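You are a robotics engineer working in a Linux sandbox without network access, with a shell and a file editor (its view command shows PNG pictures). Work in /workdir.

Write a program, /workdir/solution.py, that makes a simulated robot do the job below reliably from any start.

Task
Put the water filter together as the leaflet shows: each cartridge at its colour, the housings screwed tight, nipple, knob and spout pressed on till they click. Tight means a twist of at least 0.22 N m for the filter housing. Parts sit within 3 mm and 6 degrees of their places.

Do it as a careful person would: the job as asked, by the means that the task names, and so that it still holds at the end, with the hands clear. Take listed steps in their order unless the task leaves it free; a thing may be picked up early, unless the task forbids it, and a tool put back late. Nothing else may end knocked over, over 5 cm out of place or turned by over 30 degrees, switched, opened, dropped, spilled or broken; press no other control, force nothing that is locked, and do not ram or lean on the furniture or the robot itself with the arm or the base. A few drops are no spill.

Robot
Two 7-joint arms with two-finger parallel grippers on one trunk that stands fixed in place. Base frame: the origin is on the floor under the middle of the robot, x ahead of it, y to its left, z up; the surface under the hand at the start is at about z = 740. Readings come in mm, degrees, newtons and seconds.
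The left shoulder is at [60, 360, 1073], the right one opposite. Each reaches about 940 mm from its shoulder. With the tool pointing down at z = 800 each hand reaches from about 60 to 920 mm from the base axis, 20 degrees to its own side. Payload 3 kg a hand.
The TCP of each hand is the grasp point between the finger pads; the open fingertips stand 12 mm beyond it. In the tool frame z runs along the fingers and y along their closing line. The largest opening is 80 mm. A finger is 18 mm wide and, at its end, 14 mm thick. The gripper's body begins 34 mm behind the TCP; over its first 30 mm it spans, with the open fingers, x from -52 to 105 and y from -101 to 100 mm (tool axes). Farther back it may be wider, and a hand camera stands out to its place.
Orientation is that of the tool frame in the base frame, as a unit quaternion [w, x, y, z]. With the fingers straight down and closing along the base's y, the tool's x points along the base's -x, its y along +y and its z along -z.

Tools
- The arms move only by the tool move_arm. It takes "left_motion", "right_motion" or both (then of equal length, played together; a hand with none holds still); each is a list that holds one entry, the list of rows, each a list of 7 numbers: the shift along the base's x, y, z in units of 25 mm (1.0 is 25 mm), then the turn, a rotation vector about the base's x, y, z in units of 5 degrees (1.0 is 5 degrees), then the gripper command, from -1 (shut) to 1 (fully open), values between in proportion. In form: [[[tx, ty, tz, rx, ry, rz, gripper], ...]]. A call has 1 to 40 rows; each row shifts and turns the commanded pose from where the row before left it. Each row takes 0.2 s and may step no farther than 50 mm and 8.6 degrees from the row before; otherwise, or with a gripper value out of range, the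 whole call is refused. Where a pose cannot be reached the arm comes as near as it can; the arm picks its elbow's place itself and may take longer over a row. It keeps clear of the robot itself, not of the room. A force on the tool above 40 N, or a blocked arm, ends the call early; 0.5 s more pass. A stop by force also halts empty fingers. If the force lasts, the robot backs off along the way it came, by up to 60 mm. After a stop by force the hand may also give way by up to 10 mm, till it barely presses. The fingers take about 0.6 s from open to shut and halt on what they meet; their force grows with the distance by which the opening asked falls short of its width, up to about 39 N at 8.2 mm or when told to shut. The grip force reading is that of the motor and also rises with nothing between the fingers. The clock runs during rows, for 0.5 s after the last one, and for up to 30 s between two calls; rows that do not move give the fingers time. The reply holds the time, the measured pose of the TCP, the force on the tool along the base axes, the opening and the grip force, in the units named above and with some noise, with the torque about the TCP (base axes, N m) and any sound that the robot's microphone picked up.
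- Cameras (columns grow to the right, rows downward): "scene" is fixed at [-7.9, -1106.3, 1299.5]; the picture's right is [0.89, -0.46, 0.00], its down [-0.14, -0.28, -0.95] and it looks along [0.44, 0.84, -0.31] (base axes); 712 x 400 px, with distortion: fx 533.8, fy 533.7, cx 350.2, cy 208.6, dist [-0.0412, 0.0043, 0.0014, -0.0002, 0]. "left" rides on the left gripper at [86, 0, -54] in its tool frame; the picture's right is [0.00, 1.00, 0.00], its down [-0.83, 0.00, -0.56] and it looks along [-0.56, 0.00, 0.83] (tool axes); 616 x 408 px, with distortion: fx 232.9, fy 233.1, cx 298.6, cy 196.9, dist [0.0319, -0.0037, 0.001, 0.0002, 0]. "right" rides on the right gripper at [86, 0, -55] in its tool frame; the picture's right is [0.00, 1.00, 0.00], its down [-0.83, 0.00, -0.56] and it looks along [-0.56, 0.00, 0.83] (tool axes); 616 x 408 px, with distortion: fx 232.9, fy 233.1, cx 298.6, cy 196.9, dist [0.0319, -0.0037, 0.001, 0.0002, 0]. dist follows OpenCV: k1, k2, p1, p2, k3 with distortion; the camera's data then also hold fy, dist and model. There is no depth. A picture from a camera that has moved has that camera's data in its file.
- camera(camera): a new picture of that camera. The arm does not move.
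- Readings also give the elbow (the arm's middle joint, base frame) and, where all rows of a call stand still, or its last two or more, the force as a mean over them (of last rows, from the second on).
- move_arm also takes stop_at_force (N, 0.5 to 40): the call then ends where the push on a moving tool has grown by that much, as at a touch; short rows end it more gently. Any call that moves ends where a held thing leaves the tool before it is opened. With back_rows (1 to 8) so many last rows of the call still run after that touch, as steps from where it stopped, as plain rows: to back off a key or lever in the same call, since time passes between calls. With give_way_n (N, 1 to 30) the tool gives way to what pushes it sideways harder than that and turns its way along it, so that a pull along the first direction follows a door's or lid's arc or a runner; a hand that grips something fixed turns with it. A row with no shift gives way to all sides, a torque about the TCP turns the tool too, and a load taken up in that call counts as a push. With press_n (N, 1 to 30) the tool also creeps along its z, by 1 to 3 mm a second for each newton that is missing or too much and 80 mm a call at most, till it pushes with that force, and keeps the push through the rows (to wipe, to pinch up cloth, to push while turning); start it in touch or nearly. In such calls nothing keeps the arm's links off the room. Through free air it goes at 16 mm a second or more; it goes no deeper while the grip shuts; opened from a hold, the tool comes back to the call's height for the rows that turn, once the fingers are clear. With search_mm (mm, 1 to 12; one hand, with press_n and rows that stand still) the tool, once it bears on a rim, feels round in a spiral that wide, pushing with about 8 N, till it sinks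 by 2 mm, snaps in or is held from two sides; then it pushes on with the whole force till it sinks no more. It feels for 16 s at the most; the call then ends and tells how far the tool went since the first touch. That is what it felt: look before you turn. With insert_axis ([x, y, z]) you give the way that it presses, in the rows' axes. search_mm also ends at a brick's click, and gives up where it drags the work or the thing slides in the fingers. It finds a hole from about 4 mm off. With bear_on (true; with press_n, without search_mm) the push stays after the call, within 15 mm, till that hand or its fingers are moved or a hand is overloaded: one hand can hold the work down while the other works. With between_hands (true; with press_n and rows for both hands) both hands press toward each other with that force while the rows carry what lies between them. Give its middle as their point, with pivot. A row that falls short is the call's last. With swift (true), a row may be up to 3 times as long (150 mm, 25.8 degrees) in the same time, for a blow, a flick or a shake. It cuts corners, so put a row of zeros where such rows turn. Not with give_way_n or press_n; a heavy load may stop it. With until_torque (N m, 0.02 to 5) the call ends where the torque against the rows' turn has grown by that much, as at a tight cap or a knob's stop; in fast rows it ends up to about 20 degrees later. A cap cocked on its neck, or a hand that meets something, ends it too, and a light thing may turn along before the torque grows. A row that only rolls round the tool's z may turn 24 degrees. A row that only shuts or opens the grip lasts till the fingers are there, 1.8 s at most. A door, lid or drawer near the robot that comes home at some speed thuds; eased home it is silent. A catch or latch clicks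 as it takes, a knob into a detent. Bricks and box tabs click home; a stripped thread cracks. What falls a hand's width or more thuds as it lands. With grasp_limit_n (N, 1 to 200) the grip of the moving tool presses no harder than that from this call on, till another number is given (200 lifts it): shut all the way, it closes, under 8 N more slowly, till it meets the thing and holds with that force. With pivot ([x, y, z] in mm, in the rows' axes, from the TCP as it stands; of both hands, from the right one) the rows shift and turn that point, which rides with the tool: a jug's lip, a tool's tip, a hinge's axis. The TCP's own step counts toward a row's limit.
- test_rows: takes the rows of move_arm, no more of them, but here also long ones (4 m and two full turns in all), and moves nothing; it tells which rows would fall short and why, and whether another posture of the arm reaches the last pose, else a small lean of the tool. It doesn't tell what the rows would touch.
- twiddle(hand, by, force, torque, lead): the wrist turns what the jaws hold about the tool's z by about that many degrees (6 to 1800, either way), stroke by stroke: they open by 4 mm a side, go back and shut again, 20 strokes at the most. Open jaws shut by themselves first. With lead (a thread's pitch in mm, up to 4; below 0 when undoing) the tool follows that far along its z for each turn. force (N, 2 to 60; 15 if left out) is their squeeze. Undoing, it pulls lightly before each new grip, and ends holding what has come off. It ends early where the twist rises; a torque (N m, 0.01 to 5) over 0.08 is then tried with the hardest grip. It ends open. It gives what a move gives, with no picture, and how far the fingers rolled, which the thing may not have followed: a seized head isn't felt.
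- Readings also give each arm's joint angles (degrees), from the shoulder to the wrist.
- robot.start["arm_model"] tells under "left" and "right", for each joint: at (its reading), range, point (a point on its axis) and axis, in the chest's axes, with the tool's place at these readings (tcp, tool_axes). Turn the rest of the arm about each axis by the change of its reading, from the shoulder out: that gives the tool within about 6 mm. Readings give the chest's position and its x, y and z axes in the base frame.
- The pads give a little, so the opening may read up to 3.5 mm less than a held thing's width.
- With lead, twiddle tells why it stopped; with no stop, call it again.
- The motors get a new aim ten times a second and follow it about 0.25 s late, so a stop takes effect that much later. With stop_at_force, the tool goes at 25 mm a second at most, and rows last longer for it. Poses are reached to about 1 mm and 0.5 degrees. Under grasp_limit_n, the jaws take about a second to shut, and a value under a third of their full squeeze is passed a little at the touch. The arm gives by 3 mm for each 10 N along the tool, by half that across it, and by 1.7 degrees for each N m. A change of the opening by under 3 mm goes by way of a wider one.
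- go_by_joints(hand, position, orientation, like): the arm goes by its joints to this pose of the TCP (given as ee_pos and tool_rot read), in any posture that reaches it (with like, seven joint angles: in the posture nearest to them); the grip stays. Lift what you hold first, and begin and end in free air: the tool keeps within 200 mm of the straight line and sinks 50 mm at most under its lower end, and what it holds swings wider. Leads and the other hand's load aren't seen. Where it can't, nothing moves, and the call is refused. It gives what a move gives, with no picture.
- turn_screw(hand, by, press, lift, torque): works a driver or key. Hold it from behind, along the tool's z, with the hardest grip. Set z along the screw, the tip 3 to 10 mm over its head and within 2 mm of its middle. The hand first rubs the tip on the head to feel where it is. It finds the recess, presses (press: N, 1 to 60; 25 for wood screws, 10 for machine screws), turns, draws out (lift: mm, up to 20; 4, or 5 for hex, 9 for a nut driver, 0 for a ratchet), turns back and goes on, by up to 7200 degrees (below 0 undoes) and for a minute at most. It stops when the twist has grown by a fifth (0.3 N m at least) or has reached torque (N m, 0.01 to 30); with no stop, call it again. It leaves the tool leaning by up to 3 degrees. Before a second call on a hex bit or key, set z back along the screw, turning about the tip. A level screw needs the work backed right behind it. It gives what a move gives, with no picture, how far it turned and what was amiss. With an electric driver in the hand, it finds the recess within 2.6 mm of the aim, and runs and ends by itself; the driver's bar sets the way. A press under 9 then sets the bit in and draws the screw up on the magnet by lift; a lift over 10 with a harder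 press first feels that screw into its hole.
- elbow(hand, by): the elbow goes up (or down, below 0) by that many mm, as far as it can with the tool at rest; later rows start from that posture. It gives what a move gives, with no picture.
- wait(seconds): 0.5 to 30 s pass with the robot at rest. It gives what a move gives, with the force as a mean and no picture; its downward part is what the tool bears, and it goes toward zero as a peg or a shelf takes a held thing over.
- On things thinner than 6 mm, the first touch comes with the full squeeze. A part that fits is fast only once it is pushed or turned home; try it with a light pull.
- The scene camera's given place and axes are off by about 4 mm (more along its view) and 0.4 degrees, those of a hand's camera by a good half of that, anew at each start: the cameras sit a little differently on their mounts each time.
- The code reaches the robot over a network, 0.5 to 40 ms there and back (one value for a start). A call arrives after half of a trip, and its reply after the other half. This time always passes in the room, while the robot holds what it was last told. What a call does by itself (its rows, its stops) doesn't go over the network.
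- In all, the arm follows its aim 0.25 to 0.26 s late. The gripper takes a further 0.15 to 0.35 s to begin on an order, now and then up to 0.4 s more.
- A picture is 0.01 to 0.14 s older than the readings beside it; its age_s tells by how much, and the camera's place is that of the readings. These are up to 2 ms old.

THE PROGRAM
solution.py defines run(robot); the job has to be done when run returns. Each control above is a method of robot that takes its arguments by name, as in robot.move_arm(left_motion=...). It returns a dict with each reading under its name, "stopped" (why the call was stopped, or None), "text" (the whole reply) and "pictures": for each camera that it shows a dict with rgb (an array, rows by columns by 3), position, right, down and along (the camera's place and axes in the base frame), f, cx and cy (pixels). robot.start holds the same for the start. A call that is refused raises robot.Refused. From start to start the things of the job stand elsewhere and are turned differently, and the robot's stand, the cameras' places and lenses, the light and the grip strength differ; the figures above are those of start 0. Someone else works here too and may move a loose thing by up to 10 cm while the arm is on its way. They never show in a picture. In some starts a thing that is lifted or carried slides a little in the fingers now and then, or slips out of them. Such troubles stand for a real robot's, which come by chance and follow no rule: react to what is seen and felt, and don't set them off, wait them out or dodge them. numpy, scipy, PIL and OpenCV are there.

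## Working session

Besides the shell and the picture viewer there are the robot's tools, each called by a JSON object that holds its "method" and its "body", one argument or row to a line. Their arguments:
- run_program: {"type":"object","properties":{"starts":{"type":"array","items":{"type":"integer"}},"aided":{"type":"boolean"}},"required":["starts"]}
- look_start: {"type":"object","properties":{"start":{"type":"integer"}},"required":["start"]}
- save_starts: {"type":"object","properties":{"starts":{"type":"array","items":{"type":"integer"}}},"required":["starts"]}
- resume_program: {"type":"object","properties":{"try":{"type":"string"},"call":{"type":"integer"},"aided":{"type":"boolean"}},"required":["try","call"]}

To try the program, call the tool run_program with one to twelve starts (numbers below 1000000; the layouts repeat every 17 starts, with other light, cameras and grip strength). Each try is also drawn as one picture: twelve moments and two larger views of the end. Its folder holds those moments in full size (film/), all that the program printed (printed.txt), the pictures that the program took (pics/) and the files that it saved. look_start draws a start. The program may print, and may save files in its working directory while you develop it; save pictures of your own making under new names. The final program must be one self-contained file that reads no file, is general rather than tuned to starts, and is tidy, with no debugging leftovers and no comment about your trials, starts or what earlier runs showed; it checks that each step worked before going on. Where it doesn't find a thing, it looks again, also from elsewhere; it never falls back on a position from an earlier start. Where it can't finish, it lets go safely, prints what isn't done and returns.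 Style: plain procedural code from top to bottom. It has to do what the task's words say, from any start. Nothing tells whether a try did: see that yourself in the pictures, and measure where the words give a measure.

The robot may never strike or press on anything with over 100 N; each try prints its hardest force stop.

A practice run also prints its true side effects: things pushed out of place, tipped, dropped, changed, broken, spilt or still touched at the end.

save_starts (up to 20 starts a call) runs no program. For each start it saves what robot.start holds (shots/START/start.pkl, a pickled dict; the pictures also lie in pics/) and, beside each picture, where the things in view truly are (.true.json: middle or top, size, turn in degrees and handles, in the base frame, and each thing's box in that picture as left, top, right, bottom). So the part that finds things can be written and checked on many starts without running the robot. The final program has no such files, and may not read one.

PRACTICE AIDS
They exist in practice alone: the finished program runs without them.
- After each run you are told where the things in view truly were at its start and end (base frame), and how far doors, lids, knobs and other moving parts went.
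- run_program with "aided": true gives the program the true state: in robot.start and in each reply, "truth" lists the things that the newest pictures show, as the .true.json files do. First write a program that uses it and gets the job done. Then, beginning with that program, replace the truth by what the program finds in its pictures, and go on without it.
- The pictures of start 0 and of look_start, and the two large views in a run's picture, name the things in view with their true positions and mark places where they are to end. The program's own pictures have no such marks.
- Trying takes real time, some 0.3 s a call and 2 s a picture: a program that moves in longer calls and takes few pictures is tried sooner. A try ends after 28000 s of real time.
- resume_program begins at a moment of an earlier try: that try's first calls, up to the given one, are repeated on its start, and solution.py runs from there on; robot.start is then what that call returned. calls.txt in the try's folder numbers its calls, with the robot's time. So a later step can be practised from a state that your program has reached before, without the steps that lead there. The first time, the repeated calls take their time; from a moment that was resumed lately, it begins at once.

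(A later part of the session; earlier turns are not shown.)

```bash
cd /workdir && cat src/e_move.py
```

```text
# ---------------------------------------------------------------- moving

PARKED = {hand: (vec(400, 640 * SIDES[hand], 1120), DOWN) for hand in HANDS}
STILL = np.zeros((1, 6))
readings = {}
openings = {}
things = []
# What has been heard of the part in hand: a snap as it clicks home, a pop as it comes loose.
sounds = []


class Setback(Exception):
    """Something did not go as planned, so the table has to be looked over again."""


def note(reply):
    readings.clear()
    readings.update(reply)
    sounds.extend(re.findall(r'\b(snap|pop)\b', reply.get('text') or ''))
    return reply.get('stopped')


def pose_of(hand):
    w, x, y, z = readings[hand + '_tool_rot']
    return vec(*readings[hand + '_ee_pos']), Rotation.from_quat([x, y, z, w]).as_matrix()


def above(pose, height):
    return pose[0] + height * UP, pose[1]


def play(robot, motions, **options):
    """Plays rows of shifts and turns for one hand or both. Gives the reason if they were stopped."""
    count = max(len(rows) for rows in motions.values())
    for first in range(0, count, 40):
        for hand, rows in motions.items():
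            rows = np.pad(rows, ((0, count - len(rows)), (0, 0)))[first:first + 40] / vec(25, 25, 25, 5, 5, 5)
            options[hand + '_motion'] = [np.c_[rows, np.full(len(rows), openings[hand] / 40 - 1)].tolist()]
        if note(robot.move_arm(**options)):
            return readings['stopped']
    return None


def go(robot, ways, stride=45):
    """Moves one hand or both through tool poses in free air, with a short halt at each."""
    motions = {}
    for hand, poses in ways.items():
        places, axes = blend(hand, [pose_of(hand)] + [pose for pose in poses for _ in range(2)], stride)
        motions[hand] = np.c_[np.diff(places, axis=0), turn_of(axes[1:] @ axes[:-1].transpose(0, 2, 1))]
    if play(robot, motions):
        raise Setback('a move was stopped: ' + readings['stopped'])
    for hand, poses in ways.items():
        place, axes = pose_of(hand)
        if norm(place - poses[-1][0]) > 15 or norm(turn_of(axes @ poses[-1][1].T)) > 5:
            raise Setback(f'the {hand} hand fell short of its aim')


def raise_elbow(robot, hand):
    """Brings the elbow up again if it has swung aside."""
    ahead = unit((posture(hand, *pose_of(hand))[0] - shoulders[hand]) * vec(1, 1, 0))
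    if abs(np.cross(UP, ahead) @ (vec(*readings[hand + '_elbow']) - shoulders[hand])) > 100:
        note(robot.elbow(hand=hand, by=300))


def travel(robot, hand, pose, load=None):
    go(robot, {hand: route(hand, pose_of(hand), pose, things, load)})
    raise_elbow(robot, hand)


def park(robot, hand):
    if norm(pose_of(hand)[0] - PARKED[hand][0]) > 20:
        travel(robot, hand, PARKED[hand])


def align(robot, hand, pose, point, tolerance):
    """Goes to a tool pose close by, and nudges the hand till a point that rides with it is in its place."""
    tip = (point - pose[0]) @ pose[1]
    go(robot, {hand: [pose]}, 12)
    for _ in range(6):
        place, axes = pose_of(hand)
        miss = (point - place - axes @ tip)[:2]
        if norm(miss) < tolerance or play(robot, {hand: [np.r_[0.5 * miss, 0, 0, 0, 0]]}):
            break


def feel(robot, hand, rise, step, force):
    """Goes straight up or down in steps till the hand meets a force, and tells whether it did."""
    count = int(abs(rise) / step) + 1
    return play(robot, {hand: [np.r_[rise / count * UP, 0, 0, 0]] * count}, stop_at_force=force)


def set_fingers(robot, hand, opening, squeeze=200):
    openings[hand] = min(opening, 80)
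    play(robot, {hand: STILL}, grasp_limit_n=squeeze)


def look(robot, hand):
    picture = robot.camera(camera=hand)['pictures'][hand]
    return make_view(hand, picture, readings[hand + '_ee_pos'], readings[hand + '_opening'])


# ---------------------------------------------------------------- knowing where things are

COUNTS = {'base': 1, 'leaflet': 1, 'board': 2, 'ring': 3, 'housing': 3, **dict.fromkeys(CARTRIDGES[::-1], 1),
          'nipple': 1, 'spout': 1, 'knob': 1}
VIEWPOINTS = [(470, 155, 1170, 24), (640, 155, 1140, 14), (640, -155, 1140, 14), (470, -155, 1170, 24)]
VIEW_SHIFTS = [(0, 315, 0), (-40, 420, -30), (25, 250, -30), (-90, 500, 0)]
CLOSE_BY = (1.5, 1.5, 0.1, 0.02, 0.02, 2)


def of_kind(kind):
    return [item for item in things if item['kind'] == kind]


def the_base():
    return of_kind('base')[0]


def forget(item):
    things[:] = [other for other in things if other is not item]


def fit_on_seat(seat, views):
    """Fits a part that is on its seat's axis, for its height and its tilt, and the spout for its turn too."""
    home = thing(seat[0], point_of(the_base(), *seat[1:]), the_base()['rot'])
    starts = [dict(home, pos=home['pos'] + rise * UP) for rise in (0, 5, 10)]
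    if seat[0] == 'spout':
        starts += swivelled(home, range(-30, 31, 3))
        views = [without_glare(view) for view in views]
    fits = [fit(start, views, things, (0.2, 0.2, 0.2, 0.4, 0.4, 2), (6, 3, 2), home['pos']) for start in starts]
    return rate(max(fits, key=lambda item: item['match'] - norm(item['pos'] - home['pos']) / 70), views)


def seems_gone(item, views):
    """Whether the place of a thing is in plain sight, and the thing is not there."""
    if any(norm((other['pos'] - item['pos'])[:2]) < 5 for other in of_kind('housing') if other is not item):
        return False
    item = fit(item, views, things, (3, 3, 1, 1, 1, 3), (6, 3, 2))
    return item['seen'] > 0.6 and item['match'] < 0.25


def take_views(robot, shift):
    views = []
    for x, y, z, lean in VIEWPOINTS:
        axes = turn((0, lean, 0)) @ DOWN
        place = vec(x, y, z) - axes @ CAMERA_PLACE
        go(robot, {hand: [(place + vec(*shift) * vec(1, SIDES[hand], 1), axes)] for hand in HANDS})
        views += [look(robot, hand) for hand in HANDS]
    if not cameras['left']['cast']:
        for view in views[:2]:
            find_fingers(view)
        calibrate(views, [])
    return views


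def guesses_for(kind, manner, count, views, former):
    """Fits things of a kind where they were last seen and on their seats, or wherever they may rest in a manner."""
    if manner == 'as before':
        places = [thing(kind, item['pos'], item['rot']) for item in former if item['kind'] == kind]
        places += [reversed_part(item) for item in places if kind == 'housing']
        places += [thing(kind, point_of(the_base(), *seat[1:]) + 5 * UP, turn(lean) @ the_base()['rot'])
                   for seat in open_seats() if seat[0] == kind for lean in circle(7, 0, 6)[:-1]]
        fitted = [rate(settle(item, views, things), views) for item in places]
        for socket in of_kind('socket') if kind == 'spout' else ():
            middle = point_of(socket, *SOCKET)[:2]
            fitted += search(kind, 'standing', count, views, things, (middle - 25, middle + 25))
        return fitted + [fit_on_seat(seat, views) for seat in open_seats() if seat[0] == kind]
    return search(kind, manner, count, views, things)


def add_thing(item, views):
    """Adds a thing to the known ones, with what is fixed on it."""
    things.append(item)
    if item['kind'] == 'base':
        things.extend(seated(seat, item) for seat in filled)
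    if item['kind'] == 'board':
        things.append(fixture_of(item, views))


def find_kinds(kinds, manners, views, former, doubted=()):
    """Adds the things that aren't known yet: sure ones at once, less sure ones when all manners are tried."""
    def wanted(kind):
        return COUNTS[kind] - len(of_kind(kind)) + sum(item['kind'] == kind for item in doubted)

    def merit(item):
        return item['sure'] * (1 if is_borne(item, things) else 0.65)

    guesses = {kind: [] for kind in kinds}
    for manner in manners + (None,):
        for kind in filter(wanted, kinds):
            guesses[kind] += guesses_for(kind, manner, wanted(kind), views, former) if manner else []
            least = {'spout': 0.5, 'ring': 0.5, 'knob': 0.8}.get(kind, 0.56) if manner else 0.4
            for item in sorted(guesses[kind], key=merit, reverse=True):
                if wanted(kind) and merit(item) > least and is_clear_of(item, things):
                    add_thing(item, views)


def find_parts(views, former):
    """Finds the loose parts. A part that has left its seat counts as loose again."""
    doubted = [item for item in things if 'seat' in item and seems_gone(item, views)]
    kinds = [kind for kind in COUNTS if kind in GRIPS]
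    find_kinds(kinds, ('as before', 'standing', 'lying', 'leaning'), views, former, doubted)
    for item in doubted:
        if len(of_kind(item['kind'])) > COUNTS[item['kind']]:
            filled.remove(item['seat'])
            forget(item)
    for seat in open_seats():
        home = seated(seat, the_base())
        for item in of_kind(seat[0]) if seat[0] in CARTRIDGES + ['ring'] else ():
            if norm(item['pos'] - home['pos']) < 2 and tilt_of(item) < 3:
                filled.append(seat)
                item.update(home)


def survey(robot, turn_number):
    """Looks the table over with both hands, and again from other places while something is missing."""
    for hand in HANDS:
        park(robot, hand)
        openings[hand] = 80
    former = [item for item in things if 'seat' not in item]
    things.clear()
    for k in range(3):
        views = take_views(robot, VIEW_SHIFTS[(turn_number + k) % len(VIEW_SHIFTS)])
        find_kinds(FLAT, ('as before', 'standing'), views, former)
        if not of_kind('base'):
            continue
        if turn_number + k == 0:
            calibrate(views, of_kind('base') + of_kind('board'))
        find_parts(views, former)
        if turn_number + k == 0:
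            calibrate(views, [item for item in things if tilt_of(item) < 1
                              and item['kind'] in ('base', 'board', 'ring', 'housing', 'nipple', 'knob')])
        if all(len(of_kind(kind)) == count for kind, count in COUNTS.items()):
            break
    if not of_kind('base'):
        raise Setback('the filter base was not found')


def refit(item, view, others):
    """Fits a resting thing anew in one close view, also from places round it unless it is plainly where it was."""
    best = fit(item, [view], others, CLOSE_BY, (4, 2.5, 2))
    others = [other for other in others if other is not item]
    for shift in circle(4, 0, 6)[:-1] if best['match'] < 0.65 else ():
        fitted = fit(dict(item, pos=item['pos'] + shift), [view], others, CLOSE_BY, (7, 5, 4, 2.5, 2))
        best = fitted if fitted['match'] > best['match'] + 0.02 else best
    return rate(best, [view])


def follow_base(view, held):
    """Fits the base anew, and moves the seated parts with it. Where the housings hide it, they vouch for it."""
    base = the_base()
    fitted = refit(base, view, things + [held])
    if fitted['seen'] < 0.06 and not any(seems_gone(item, [view]) for item in of_kind('housing')):
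        return
    if fitted['match'] < 0.4:
        raise Setback('the base is no longer where it was')
    base.update(fitted)
    for item in things:
        if 'seat' in item:
            item.update(seated(item['seat'], base))


def look_closely(robot, hand, part):
    """Fits a loose part anew from close by."""
    view = look(robot, hand)
    fitted = refit(part, view, things)
    if is_fallen_spout(part) and fitted['match'] > 0.35:
        return part, view
    if (fitted['sure'] < 0.3 and fitted['match'] < 0.55) or norm(middle_of(fitted) - middle_of(part)) > 9:
        raise Setback(f"the {part['kind']} is no longer where it was")
    return fitted, view


def bore_down(knob, views):
    """The knob with its bored end as its underside. The end that faces a camera best is plain or bored."""
    view = max(views, key=lambda view: abs(unit(view['eye'] - middle_of(knob)) @ knob['rot'][:, 2]))
    if (view['eye'] - middle_of(knob)) @ knob['rot'][:, 2] < 0:
        knob = reversed_part(knob)
    face = np.vstack([circle(radius, height_of('knob'), 12) for radius in (1.5, 3, 4.5, 7)])
    light = read_map(view, view['measures']['light'], face @ knob['rot'].T + knob['pos'])[0]
    uneven = np.std(light - face @ np.linalg.lstsq(face, light, rcond=None)[0])
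    return reversed_part(knob) if uneven > 0.07 else knob


def needs_study(part):
    if 'studied' in part or 'seat' in part:
        return False
    tilt = tilt_of(part)
    unclear = {'knob': True, 'housing': tilt > 1, 'spout': 6 < tilt < 20}.get(part['kind'], 1 < tilt % 90 < 89)
    return unclear or part.get('sure', part['kind'] != 'spout') < 0.5


def study(robot, part):
    """Fits a part anew from close by, in views from three sides. The first faces one of its ends."""
    others, choices = [other for other in things if other is not part], []
    heights = (300,) if is_fallen_spout(part) else (60, 90, 140, 200, 260)
    height, nearer, yaw = lattice(heights, (0, 60, 120), SPINS).T[..., None]
    axes = turn(yaw * UP) @ DOWN
    for hand in HANDS:
        places = middle_of(part) + height * UP + nearer * unit((shoulders[hand] - middle_of(part)) * vec(1, 1, 0))
        eyes = places + axes @ CAMERA_PLACE
        hidden = gap(np.linspace(middle_of(part), eyes, 40), others, 6).min(0) < 5
        cost = pose_costs(hand, places, axes, (80,), things, lift=0) + 20 * hidden + (height / 30 + nearer / 5)[:, 0]
        end_on = cost - 30 * np.minimum(abs(unit(eyes - middle_of(part)) @ part['rot'][:, 2]), 0.75)
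        chosen, total = [end_on.argmin()], end_on.min()
        for _ in range(2):
            cost = cost + np.maximum(120 - norm((eyes - eyes[chosen[-1]])[:, :2]), 0) / 4
            chosen, total = chosen + [cost.argmin()], total + cost.min()
        choices.append((total, hand, list(zip(places[chosen], axes[chosen]))))
    total, hand, poses = min(choices, key=lambda choice: choice[0])
    part['studied'] = True
    if not np.isfinite(total):
        return
    take_turn(robot, hand)
    views = []
    for pose in poses:
        travel(robot, hand, pose)
        views.append(look(robot, hand))
    fitted = polish(rate(settle(part, views, others), views), views, others)
    if fitted['sure'] < 0.35:
        raise Setback(f"the {part['kind']} is no longer where it was")
    part.update(bore_down(fitted, views) if part['kind'] == 'knob' else fitted)


def take_turn(robot, hand):
    """Parks the other hand, and has this one open wide on its next move."""
    park(robot, HANDS[1 - HANDS.index(hand)])
    openings[hand] = 80
```

```bash
cd /workdir && cat src/b_vision.py src/c_search.py
```

```text
# ---------------------------------------------------------------- pictures

# Colours as limits on a pixel's measures, which are logarithms: of red / green, of blue / green,
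# of red / blue, of the brightness over its median and over its surroundings, of the contrast close by,
# and of a narrow streak's brightness over its sides.
SOFTNESS = dict(red=0.1, blue=0.1, warm=0.12, light=0.3, peak=0.12, contrast=0.1, streak=0.45)
COLOURS = {
    'red': dict(red=(0.3, 9), blue=(-0.27, 9)),
    'orange': dict(red=(0.32, 9), blue=(-9, -0.28)),
    'yellow': dict(red=(0.0, 0.35), blue=(-9, -0.42)),
    'blue': dict(warm=(-9, -0.24)),
    'sky': dict(warm=(-0.42, -0.04), light=(-0.3, 9)),
    'white': dict(warm=(-0.12, 0.28), light=(-0.1, 9)),
    'bright': dict(warm=(-0.12, 0.22), light=(0.08, 9), peak=(0.08, 9)),
    'black': dict(warm=(-0.25, 0.3), light=(-9, -0.36)),
    'grey': dict(warm=(-0.15, 0.23), light=(-0.5, 0.36)),
    'shiny': dict(warm=(-0.2, 0.55), contrast=(0.14, 9)),
    'glinting': dict(warm=(-0.2, 0.55), contrast=(0.14, 9), streak=(0.1, 9)),
    'gleaming': dict(warm=(-0.2, 0.55), streak=(0.275, 9)),
}
cameras = {hand: dict(place=CAMERA_PLACE, axes=CAMERA_AXES, cast={}) for hand in HANDS}


def to_pixels(view, points):
    local = (points - view['eye']) @ view['axes']
    return view['f'] * local[..., :2] / np.maximum(local[..., 2:], 1.0) + view['centre']


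def read_map(view, image, points):
    """A map's values at the points' pixels, and whether the camera has a free sight of each."""
    pixels = np.clip(to_pixels(view, points) + 0.5, 0, vec(*view['free'].shape[::-1]) - 1).astype(int)
    return image[..., pixels[..., 1], pixels[..., 0]], view['free'][pixels[..., 1], pixels[..., 0]]


def sample(image, pixels):
    return cv2.remap(image, pixels.astype(np.float32), None, cv2.INTER_CUBIC, borderMode=cv2.BORDER_REPLICATE)


def place_camera(view):
    """Sets the pose of a view's camera from the hand's, and masks what the hand itself hides."""
    view['eye'] = view['tcp'] + view['tool'] @ cameras[view['hand']]['place']
    view['axes'] = view['tool'] @ cameras[view['hand']]['axes']
    free = view['frame'].copy()
    boxes = [box for part in FINGER for box in both_fingers(lattice(*zip(*part)), view['opening'])]
    for box in boxes + [lattice(*zip(*PALM))]:
        pixels = to_pixels(view, view['tcp'] + box @ view['tool'].T)
        cv2.fillConvexPoly(free, cv2.convexHull(pixels.astype(np.int32)), 0)
    view['free'] = cv2.erode(free, np.ones((7, 7), np.uint8), borderValue=0) > 0


def make_view(hand, picture, tcp, opening):
    """Straightens a picture and works out its edges, by direction, and its colour measures."""
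    f, centre = picture['f'], vec(picture['cx'], picture['cy'])
    lens = np.array([[f, 0, centre[0]], [0, picture.get('fy', f), centre[1]], [0, 0, 1]])
    ideal = np.array([[f, 0, centre[0]], [0, f, centre[1]], [0, 0, 1]])
    rgb = np.asarray(picture['rgb'], np.float32)
    size = rgb.shape[1::-1]
    source = cv2.initUndistortRectifyMap(lens, vec(*picture.get('dist', [0] * 5)), None, ideal, size, cv2.CV_32FC2)[0]
    image = cv2.GaussianBlur(np.maximum(sample(rgb, source), 0), (0, 0), 0.6)
    image *= float(np.clip(130 / (1 + np.median(image[:size[1] * 5 // 8])), 0.8, 1.6))
    slope_x, slope_y = (cv2.Sobel(image, cv2.CV_32F, k, 1 - k, scale=0.125) for k in (1, 0))
    slopes = np.array([norm(slope_x * float(np.cos(a)) + slope_y * float(np.sin(a))) for a in np.arange(8) * np.pi / 8])
    power = np.maximum(slopes - 1.5 * np.roll(slopes, 4, 0), 0) ** 2
    edges = (255 * power / (power + 36)).astype(np.uint8)
    red, green, blue = np.log(image + 8).transpose(2, 0, 1)
    light = np.log(image.mean(2) + 8)
    streaks = cv2.morphologyEx(light, cv2.MORPH_TOPHAT, cv2.getStructuringElement(cv2.MORPH_ELLIPSE, (15, 15)))
    measures = dict(red=red - green, blue=blue - green, warm=red - blue,
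                    light=light - np.median(light[:size[1] * 5 // 8]),
                    peak=light - cv2.blur(light, (71, 71)),
                    contrast=cv2.morphologyEx(light, cv2.MORPH_GRADIENT, np.ones((11, 11), np.uint8)),
                    streak=cv2.GaussianBlur(np.minimum(streaks, 0.5), (0, 0), 1.2))
    axes = np.array([picture['right'], picture['down'], picture['along']], float).T
    view = dict(hand=hand, tcp=np.array(tcp, float), tool=axes @ CAMERA_AXES.T, opening=opening,
                f=f, centre=centre, image=image, measures=measures, colours={},
                frame=((source >= 0) & (source <= vec(*size) - 1)).all(2).astype(np.uint8),
                edges=np.array([cv2.blur(cv2.dilate(e, np.ones((3, 3), np.uint8)), (3, 3)) for e in edges]))
    place_camera(view)
    return view


def colour_map(view, colour):
    """How well each pixel has a colour, from 0 to 1."""
    if colour not in view['colours']:
        shares = []
        for key, (low, high) in COLOURS[colour].items():
            measure = view['measures'][key] - cameras[view['hand']]['cast'].get(key, 0)
            shares.append(np.minimum(measure - low, high - measure) / SOFTNESS[key])
        view['colours'][colour] = np.clip(np.min(shares, 0) + 0.5, 0, 1).astype(np.float32)
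    return view['colours'][colour]


def colour_share(views, points, colour):
    """How well the points have a colour, over all the views that show them."""
    total, count = 0.0, 0.0
    for view in views:
        value, free = read_map(view, colour_map(view, colour), points)
        total, count = total + value * free, count + free
    return (total + 0.2) / (count + 0.7)


def edge_share(views, kind, pos, rots, way):
    """For many poses (pos, rots[way]), the share of the outline that lies near an edge of its own direction."""
    step = norm(SHAPES[kind]['high'] - SHAPES[kind]['low']) ** 0.5 * 1.25
    _, first, alike = np.unique(np.round(pos / 50) @ (1e6, 1e8, 1e10) + way, return_index=True, return_inverse=True)
    rot = rots[way[first]]
    total, count = np.zeros(len(pos)), np.zeros(len(pos))
    for view in views:
        points, normals, weights, _ = outline(kind, np.einsum('hi,hij->hj', view['eye'] - pos[first], rot), step)
        into_view = rot.transpose(0, 2, 1) @ view['axes']
        points, weights = points @ into_view, weights / weights.sum(1, keepdims=True)
        direction = np.round(heading(normals @ into_view) / 22.5).astype(int) % 8
        origin = (pos - view['eye']) @ view['axes']
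        near = np.flatnonzero((abs(to_pixels(view, pos) - view['centre']) < view['centre'] + 70).all(1))
        origin, like = origin[near], alike[near]
        rows, columns = view['free'].shape
        for k in range(points.shape[1]):
            x, y, z = (origin + points[like, k]).T
            u = np.clip(view['f'] * x / z + view['centre'][0] + 0.5, 0, columns - 1).astype(int)
            v = np.clip(view['f'] * y / z + view['centre'][1] + 0.5, 0, rows - 1).astype(int)
            weight = weights[like, k] * view['free'][v, u]
            total[near] += weight * view['edges'][direction[like, k], v, u] / 255
            count[near] += weight
    return total / (count + 0.5)


# ---------------------------------------------------------------- fitting a shape to pictures

def visible_outline(view, item, others):
    """The points of a thing's outline that nothing hides, with their normals, weights and colours."""
    distance = norm(view['eye'] - middle_of(item))
    step = distance / view['f'] * (10 if item['kind'] in ('board', 'leaflet') else 3)
    points, normals, weights, colours = outline(item['kind'], ((view['eye'] - item['pos']) @ item['rot'])[None], step)
    points, normals, weights = points[0] @ item['rot'].T + item['pos'], normals[0] @ item['rot'].T, weights[0]
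    whole = weights.sum()
    shown = np.flatnonzero(read_map(view, view['free'], points)[1] & (weights > 0.1))
    sight = view['eye'] - points[shown]
    walk = np.minimum(2 + np.arange(40) ** 1.55, norm(sight)[:, None])
    rays = points[shown, None] + unit(sight)[:, None] * walk[..., None]
    blockers = [item] + [other for other in others if other is not item]
    shown = shown[gap(rays, blockers, 0, glass=False).min(1) > -0.5]
    return points[shown], normals[shown], weights[shown], colours[shown], weights[shown].sum() / whole


def match_edges(view, points, normals, colours, reach):
    """For each outline point: the pixels to the edge along its normal, how clear that is, and pixels per mm."""
    flat = (normals @ view['axes'])[:, :2]
    offsets = np.arange(-reach - 2, reach + 2.1, 0.5)
    pixels = to_pixels(view, points)[:, None] + unit(flat)[:, None] * offsets[:, None]
    profile = sample(view['image'], pixels)
    slope = norm(profile[:, 4:-2] - profile[:, 2:-4])
    before, here, after = slope[:, :-2], slope[:, 1:-1], slope[:, 2:]
    sideways = unit(flat)[:, None, ::-1] * vec(0.5, -0.5)
    across = norm(sample(view['image'], pixels + sideways) - sample(view['image'], pixels - sideways))[:, 4:-4]
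    power = np.maximum(here - 1.5 * across, 0)
    clear = power ** 2 / (power ** 2 + 36) * (here >= before) * (here > after)
    merit = clear * (power + 1) ** 0.3 / (1 + (offsets[4:-4] / reach) ** 2)
    for colour in set(colours) - {''}:
        share = np.clip(sample(colour_map(view, colour), pixels[colours == colour]), 0, 1)
        merit[colours == colour] *= (0.5 + 0.5 * share[:, :-8]) * (1 - 0.6 * share[:, 8:])
    best = np.arange(len(points)), merit.argmax(1)
    bend = np.minimum(before[best] - 2 * here[best] + after[best], -1e-6)
    shift = offsets[4:-4][best[1]] + np.clip(0.25 * (before[best] - after[best]) / bend, -0.25, 0.25)
    return shift, clear[best], view['f'] / ((points - view['eye']) @ view['axes'][:, 2] * norm(flat))


def robust_step(rows, shifts, weights, spread, moved, reach):
    """A least-squares step that discounts stray edges and keeps the whole change within about its spread."""
    stiffness = 1 / np.square(spread)
    step = np.zeros(len(spread))
    for scale in (reach, reach / 2, reach / 3, reach / 4):
        trust = weights / (1 + ((shifts - rows @ step) / max(scale, 0.6)) ** 2)
        pull = rows.T @ (trust * shifts) - stiffness * moved
        step = np.linalg.solve(rows.T * trust @ rows + np.diag(stiffness), pull)
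    return step


def motion_rows(points, normals, scale, pivot, frame):
    """The pixels that each outline point moves for a shift and a turn along a frame's axes."""
    return np.hstack([normals @ frame, np.radians(np.cross(points - pivot, normals)) @ frame]) * scale[:, None]


def displace(item, step, pivot, frame):
    change = turn(frame @ step[3:])
    item['pos'] = pivot + change @ (item['pos'] - pivot) + frame @ step[:3]
    item['rot'] = change @ item['rot']


def fit(item, views, others, spread, reaches=(6, 4, 2.5, 2), pivot=None, frame=np.eye(3)):
    """A copy of a thing, moved till its outline lies on the pictures' edges.

    The spread tells how far it may shift and turn along each axis. The copy's 'match' is the share
    of its outline that lies on an edge, and its 'seen' the number of whole outlines in sight.
    """
    others = [other for other in others if other is not item]
    item = dict(item, match=0.0, seen=0.0)
    pivot = middle_of(item) if pivot is None else pivot
    moved = np.zeros(6)
    for reach in reaches:
        centre = pivot + frame @ moved[:3]
        found, item['seen'] = [], 0.0
        for view in views:
            points, normals, weights, colours, shown = visible_outline(view, item, others)
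            if len(points) > 3:
                shift, clear, scale = match_edges(view, points, normals, colours, reach)
                found.append((motion_rows(points, normals, scale, centre, frame), shift, weights, clear))
                item['seen'] += shown
        if not found:
            return dict(item, match=0.0)
        rows, shift, weights, clear = (np.concatenate(column) for column in zip(*found))
        step = robust_step(rows, shift, weights * clear, vec(*spread), moved, reach)
        displace(item, step, centre, frame)
        moved += step
        item['match'] = float(np.sum(weights * clear / (1 + ((shift - rows @ step) / 1.2) ** 4)) / weights.sum())
    return item


def without_sight_of(view, items):
    """The view with the pixels that show some things masked."""
    free = view['free'].astype(np.uint8)
    for item in items:
        cv2.fillConvexPoly(free, cv2.convexHull(to_pixels(view, skin_of(item)).astype(np.int32)), 0)
    return dict(view, free=cv2.erode(free, np.ones((7, 7), np.uint8)) > 0)


def without_glare(view):
    """The view with its highlights filled in from their sides, since their borders pass for edges."""
    image = view['image']
    glare = (image.min(2) > 0.9 * image.max()).astype(np.float32)
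    dull = 1 - cv2.dilate(glare, cv2.getStructuringElement(cv2.MORPH_ELLIPSE, (5, 5)))[..., None]
    filling = cv2.GaussianBlur(image * dull, (0, 0), 2) / (cv2.GaussianBlur(dull, (0, 0), 2)[..., None] + 1e-6)
    return dict(view, image=np.where(dull > 0, image, filling))


def gleam_share(views, others, pos, rots):
    """For many poses of the spout: how well it gleams from end to end and no farther, and just touches something."""
    core, beyond = (points @ rots.transpose(0, 2, 1) + pos[:, None] for points in (SPOUT_CORE, BEYOND_SPOUT))
    along, aside = (np.sqrt(colour_share(views, points + 2.3 * UP, 'gleaming')) for points in (core, beyond))
    room = np.minimum(gap(core, others, 30), core[..., 2] - TABLE) - np.where(SPOUT_CORE[:, 2] < 30, 11, 5.5)
    return along.mean(1) - 0.5 * along.std(1) - 0.3 * aside.mean(1) - 0.01 * abs(room.min(1))


def is_fallen_spout(item):
    return item['kind'] == 'spout' and tilt_of(item) > 20


def fit_gleam(spout, views, others):
    """Fits a fallen spout. Its rim melts into its shadow, but a bright streak runs along its top."""
    streaky = [item for item in others if item['kind'] in ('leaflet', 'housing')]
    views = [without_sight_of(view, streaky) for view in views]
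    rots = spout['rot'] @ turn(np.outer(range(0, 360, 30), UP))
    pos, chance = np.tile(spout['pos'], (12, 1)), np.random.RandomState(0)
    for scale in np.geomspace(2.2, 0.25, 14):
        steps = np.vstack([np.zeros((12, 7)), chance.randn(39 * 12, 7)]) * vec(2, 2, 2.5, 1.5, 1.5, 1.5, 5) * scale
        middles = np.tile(pos + 110 * rots[..., 2], (40, 1)) + steps[:, :3]
        rots = turn(steps[:, 3:6]) @ np.tile(rots, (40, 1, 1)) @ turn(steps[:, 6:] * UP)
        pos = middles - 110 * rots[..., 2]
        score = gleam_share(views, others, pos, rots)
        best = score.reshape(40, 12).argmax(0) * 12 + np.arange(12)
        pos, rots, score = pos[best], rots[best], score[best]
    match = 1.2 * score * np.sqrt(edge_share(views, 'spout', pos, rots, np.arange(12)))
    spout = dict(spout, pos=pos[match.argmax()], rot=rots[match.argmax()], match=match.max())
    return dict(spout, seen=sum(visible_outline(view, spout, others)[4] for view in views))


def pad_outline(view):
    """Points on the edges of the dark finger pads, with their normals, weights and colours."""
    ends = view['tcp'] + np.concatenate(both_fingers(PAD_EDGES, view['opening'])) @ view['tool'].T
    points = np.linspace(ends[:, 0], ends[:, 1], 6)
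    normals = unit(np.cross(ends[:, 1] - ends[:, 0], points - view['eye']))
    return points.reshape(-1, 3), normals.reshape(-1, 3), np.ones(6 * len(ends)), []


def find_fingers(view):
    """Sets a camera's place on its mount roughly by the dark pads, and its colour cast by the white fingers."""
    def on_fingers(points):
        return view['tcp'] + np.concatenate(both_fingers(points, view['opening'])) @ view['tool'].T

    shifts = lattice(*[np.arange(-10.5, 10.6, 0.75)] * 3)
    offsets = shifts @ view['tool'].T
    score = -0.1 * norm(shifts)
    points, normals, _, _ = pad_outline(view)
    for point, direction in zip(points, heading(normals @ view['axes'])):
        score += read_map(view, view['edges'][round(direction / 22.5) % 8], point - offsets)[0] / 255
    for point in on_fingers(lattice([9], [3, 5, 7], [-4, 0, 3, 6])):
        score += read_map(view, colour_map(view, 'black'), point - offsets)[0]
    camera = cameras[view['hand']]
    camera['place'] = camera['place'] + shifts[score.argmax()]
    place_camera(view)
    white = on_fingers([(9, 11.5, 0), (9, 15, -11), (9, 18, -15), (9, 21, -19)])
    camera['cast'] = {key: float(read_map(view, view['measures'][key], white)[0].mean())
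                      for key in ('red', 'blue', 'warm')}
    view['colours'].clear()


def calibrate(views, items):
    """Finds how the cameras sit on their mounts, from the finger pads and from things that rest flat."""
    spread = vec(*[4, 4, 4, 0.15, 0.15, 0.15] * 2, *[10, 10, 0.1, 0.01, 0.01, 5] * len(items))
    moved = np.zeros(len(spread))
    for reach in (3, 2, 2):
        found = []
        for view in views:
            place_camera(view)
            sources = [pad_outline(view)] + [visible_outline(view, item, items)[:4] for item in items]
            for k, (points, normals, weights, colours) in enumerate(sources):
                if len(points) > 3:
                    shift, clear, scale = match_edges(view, points, normals, colours, reach)
                    rows = np.zeros((len(points), 2 + len(items), 6))
                    rows[:, HANDS.index(view['hand'])] = -motion_rows(points, normals, scale, view['eye'], view['tool'])
                    if k:
                        rows[:, 1 + k] = motion_rows(points, normals, scale, items[k - 1]['pos'], np.eye(3))
                    found.append((rows.reshape(len(points), -1), shift, weights * clear))
        step = robust_step(*(np.concatenate(column) for column in zip(*found)), spread, moved, reach)
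        moved += step
        for camera, change in zip(cameras.values(), step.reshape(-1, 6)):
            camera.update(place=camera['place'] + change[:3], axes=turn(change[3:]) @ camera['axes'])
        for item, change in zip(items, step.reshape(-1, 6)[2:]):
            displace(item, change, item['pos'], np.eye(3))
    for view in views:
        place_camera(view)


# ---------------------------------------------------------------- finding things

FLAT = ('base', 'board', 'leaflet')
FIXTURES = ('racks', 'socket')
RESTING = (15, 15, 0.3, 0.05, 0.05, 8)
FREE = (15, 15, 6, 12, 12, 15)
WORK_AREA = (vec(250, -850), vec(1150, 850))
YAWS = {'base': range(0, 360, 4), 'board': range(-180, 0, 4), 'leaflet': range(-130, -50, 3),
        'spout': range(0, 360, 12)}
TILTS = {'ring': (15, 90), 'knob': (22.5, 90), 'nipple': (15, 180), 'housing': (11.25, 180), 'stem': (7.5, 135),
         **dict.fromkeys(CARTRIDGES, (10, 90))}


def orientations(kind, manner):
    """The ways in which a thing may stand, lie or lean, in groups that differ only by a turn about the vertical."""
    if kind in YAWS:
        return [turn(np.outer(YAWS[kind], UP))]
    step, most = TILTS[kind]
    groups = []
    for tilt in np.arange(0, most + 1, step):
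        if manner == ('leaning' if tilt % 90 else 'lying' if tilt else 'standing'):
            yaws = np.linspace(0, 360, 1 + int(359 * np.sin(np.radians(tilt)) / step), endpoint=False)
            groups.append(turn(np.outer(yaws[yaws < (180 if tilt == most == 90 else 360)], UP)) @ turn((0, tilt, 0)))
    return groups


def level_at(points, items):
    """The height of the flat surface under each point: the table, a board, a rack or the base."""
    level = np.full(points.shape[:-1], TABLE)
    for item in items:
        for middle, _, half, is_round, _ in SHAPES[item['kind']]['solids'] if item['kind'] != 'leaflet' else ():
            inside = (abs((points - item['pos']) @ item['rot'] - middle) < half)[..., :2].all(-1) & (not is_round)
            level = np.maximum(level, inside * (TABLE + middle[2] + half[2]))
    return level


def resting_places(kind, known, area):
    """Points in an area at each level on which a thing may rest, and on top of the tall parts."""
    step = {'board': 8, 'leaflet': 9, 'base': 5, 'housing': 5, 'ring': 3, 'nipple': 3}.get(kind, 4)
    levels = (0,) if kind in FLAT else (0, BOARD, DECK) + (2 * BOARD, DECK + 14) * (kind == 'ring')
    ground = lattice(*(np.arange(low, high, step) for low, high in zip(*area)), [0])
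    points = [ground + (TABLE + level) * UP for level in levels]
    for other in known if kind not in FLAT else ():
        top = point_of(other, 0, 0, height_of(other['kind']))
        if other['kind'] in CARTRIDGES + ['housing'] and tilt_of(other) < 10:
            points.append(ground[norm((ground - top)[:, :2]) < 25 + height_of(kind) / 2] + top * UP)
    points = np.vstack(points)
    for leaflet in (other for other in known if other['kind'] == 'leaflet'):
        behind = (points - leaflet['pos']) @ leaflet['rot'] + vec(0, 96, 0)
        points = points[(behind[:, 1] < 0) | (abs(behind[:, 0]) > 210 + behind[:, 1] / 4)]
    return points


def candidates(kind, rots, views, known, area, order=1):
    """The best places in an area for a thing in some orientations, by colours and edges, with their scores."""
    spots = SHAPES[kind]['spots'][::order]
    rise = rots[0, 2] @ spots[0][0] - (0 if kind in FLAT else underside(kind, rots[0]))
    anchors = resting_places(kind, known, area) + rise * UP
    share = colour_share(views, anchors, spots[0][1])
    seeds = np.flatnonzero(share > 0.45)
    seeds = seeds[gap(anchors[seeds], [other for other in known if other['kind'] not in FIXTURES], 2) > 1]
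    found = [(np.zeros((1, 3)), rots[:1], np.zeros(1))]
    for batch in np.array_split(seeds, 1 + len(seeds) * len(rots) // 150000):
        which, way = np.repeat(batch, len(rots)), np.tile(np.arange(len(rots)), len(batch))
        total = share[which]
        for count, (spot, colour) in enumerate(spots[1:], 2):
            total = total + colour_share(views, anchors[which] + (rots @ (spot - spots[0][0]))[way], colour)
            keep = total > (0.35 if len(rots) == 1 else 0.55) * count - 0.1
            which, way, total = which[keep], way[keep], total[keep]
        if len(which):
            pos = anchors[which] - (rots @ spots[0][0])[way]
            score = edge_share(views, kind, pos, rots, way) * np.sqrt(total / len(spots))
            keep = np.argsort(-score)[:2000]
            found.append((pos[keep], rots[way[keep]], score[keep]))
    return tuple(np.concatenate(column) for column in zip(*found))


def add_goosenecks(views, pos, rots, score):
    """Makes places for the whole spout from the best places for its stem."""
    best = np.argsort(-score)[:800]
    rots = (rots[best, None] @ orientations('spout', 'standing')[0]).reshape(-1, 3, 3)
    pos = np.repeat(pos[best], len(rots) // len(best), 0)
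    return pos, rots, edge_share(views, 'spout', pos, rots, np.arange(len(rots)))


def capped(housing, views):
    """How well the housing's upper end is closed in blue, in the views that face that end."""
    middle = point_of(housing, 0, 0, 115)
    facing = [view for view in views if unit(view['eye'] - middle) @ housing['rot'][:, 2] > 0.55]
    return colour_share(facing, middle, 'blue')


def fixture_of(board, views):
    """What is fixed on a board: the racks or the spout's socket."""
    fixtures = [fit(dict(board, kind=kind), views, [], (1, 1, 0.1, 0.01, 0.01, 0.3), (2, 2)) for kind in FIXTURES]
    return max(fixtures, key=lambda fixture: fixture['match'])


def rate(item, views):
    """A fitted thing with how sure it is, by its edges, its colours and how much of it is in sight."""
    colours = [colour_share(views, point_of(item, *spot), colour) for spot, colour in SHAPES[item['kind']]['spots']]
    sure = item['match'] * item['seen'] / (item['seen'] + 0.25) * min(1, np.mean(colours) / 0.6)
    if item['kind'] == 'housing' and tilt_of(item) > 20:
        sure *= 1 - np.clip(capped(reversed_part(item), views) - capped(item, views), 0, 0.25)
    if item['kind'] == 'board':
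        sure *= min(1, fixture_of(item, views)['match'] / 0.3)
    return dict(item, sure=sure)


def settle(item, views, others):
    """Fits a thing as standing or lying flat if it nearly does, and else freely."""
    kind = item['kind']
    if kind in FLAT:
        riders = [seated(seat, item) for seat in filled if kind == 'base']
        return fit(item, views, others + riders, RESTING, (8, 6, 4, 4, 2.5, 2))
    if is_fallen_spout(item):
        return fit_gleam(item, views, others)
    item = fit(item, views, others, FREE, (7, 5, 4, 2.5, 2))
    axis, level = item['rot'][:, 2], level_at(middle_of(item), others)
    lean = min((swing(axis, direction) for direction in (UP, -UP, unit(axis * vec(1, 1, 0) + 1e-6))), key=norm)
    slight = 9 if kind in ('knob', 'ring') else 4 if abs(axis[2]) > 0.7 else 2.5
    if kind == 'spout' or norm(lean) > 4 * slight:
        return item
    flat = dict(item)
    displace(flat, np.r_[0, 0, 0, lean], middle_of(flat), np.eye(3))
    height = flat['pos'][2] + underside(kind, flat['rot']) - level
    flat['pos'] = flat['pos'] - UP * height * (abs(height) < (12 if kind in CARTRIDGES and abs(axis[2]) > 0.7 else 4.5))
    flat = fit(flat, views, others, RESTING, (4, 2.5, 2))
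    return flat if norm(lean) < slight or flat['match'] > item['match'] - 0.02 else item


def is_borne(item, others):
    """Whether a thing touches the table or other things so that they could hold it up."""
    skin = skin_of(item)
    props = [other for other in others if other['kind'] != 'leaflet']
    feet = skin[np.minimum(gap(skin, props, 6), skin[:, 2] - TABLE) < 5]
    touches = np.vstack([feet, skin[gap(skin, others, 6) < 5]]) - middle_of(item)
    return item['kind'] in FLAT or (len(feet) > 0 and (touches @ circle(1, 0, 12).T).max(0).min() > -10)


def is_clear_of(item, others):
    """Whether a thing could be where it seems to be, without sinking into the table or into other things."""
    if item['kind'] in FLAT:
        return gap(item['pos'] + UP, others, 60) > 50
    yielding = FIXTURES + tuple(CARTRIDGES) * (item['kind'] == 'housing')
    room = gap(skin_of(item), [other for other in others if other['kind'] not in yielding], 0).min()
    if item['kind'] not in ('ring', 'housing'):
        core = [point_of(item, 0, 0, share * height_of(item['kind'])) for share in (0.3, 0.5, 0.8)]
        room = min(room, gap(np.array(core), others, 0).min())
    twins = [other for other in others if other['kind'] == item['kind'] and apart(item, other) < 15]
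    lowest = item['pos'][2] + (0 if item['kind'] == 'spout' else underside(item['kind'], item['rot']))
    return room > -5 and not twins and lowest > TABLE - 5


def swivelled(spout, angles):
    return [dict(spout, rot=spout['rot'] @ turn(angle * UP)) for angle in angles]


def polish(item, views, others):
    """The best of a fit and of new fits from close by, since a fit may stick to the wrong edges."""
    ways = [item] + [reversed_part(item)] * (item['kind'] == 'housing')
    starts = [dict(way, pos=way['pos'] + shift) for way in ways for shift in np.vstack([np.eye(3), -np.eye(3)]) * 4.5]
    starts += swivelled(item, range(-24, 25, 6)) if item['kind'] == 'spout' else []
    fits = [item] + [rate(settle(start, views, others), views) for start in starts]
    return max(fits, key=lambda fitted: fitted['sure'])


def search(kind, manner, count, views, known, area=WORK_AREA):
    """Fits the likeliest places of so many things of a kind that stand, lie or lean, apart from the known things."""
    if kind == 'spout' and manner != 'standing':
        rough = [add_goosenecks(views, *candidates('stem', rots, views, known, area))
                 for rots in orientations('stem', manner)]
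    else:
        # A part may stand on the first spots of a flat thing, so these are also tried from the last.
        rough = [candidates(kind, rots, views, known, area, order)
                 for rots in orientations(kind, manner) for order in ((1, -1) if kind in FLAT else (1,))]
    pos, rot, score = (np.concatenate(column) for column in zip(*rough))
    tips = pos + rot @ SHAPES[kind]['low'] if kind in YAWS else pos + rot[:, :, 2] * height_of(kind)
    fitted = []
    for _ in range(4 + 3 * count + 5 * (manner == 'leaning')):
        best = score.argmax()
        if score[best] < 0.12:
            break
        fitted.append(rate(settle(thing(kind, pos[best], rot[best]), views, known), views))
        score[(norm(pos - pos[best]) < 7.5) & (norm(tips - tips[best]) < 7.5)] = 0
        score[norm(pos + tips - pos[best] - tips[best]) < 70] *= 0.75
    chosen = []
    for item in sorted(fitted, key=lambda item: -item['sure']):
        if item['sure'] > 0.3 and len(chosen) <= count and all(apart(item, other) > 15 for other in chosen):
            plain = kind in FLAT or (item['sure'] > 0.7 and kind != 'housing')
            chosen.append(item if plain else polish(item, views, known))
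    return chosen + fitted
```

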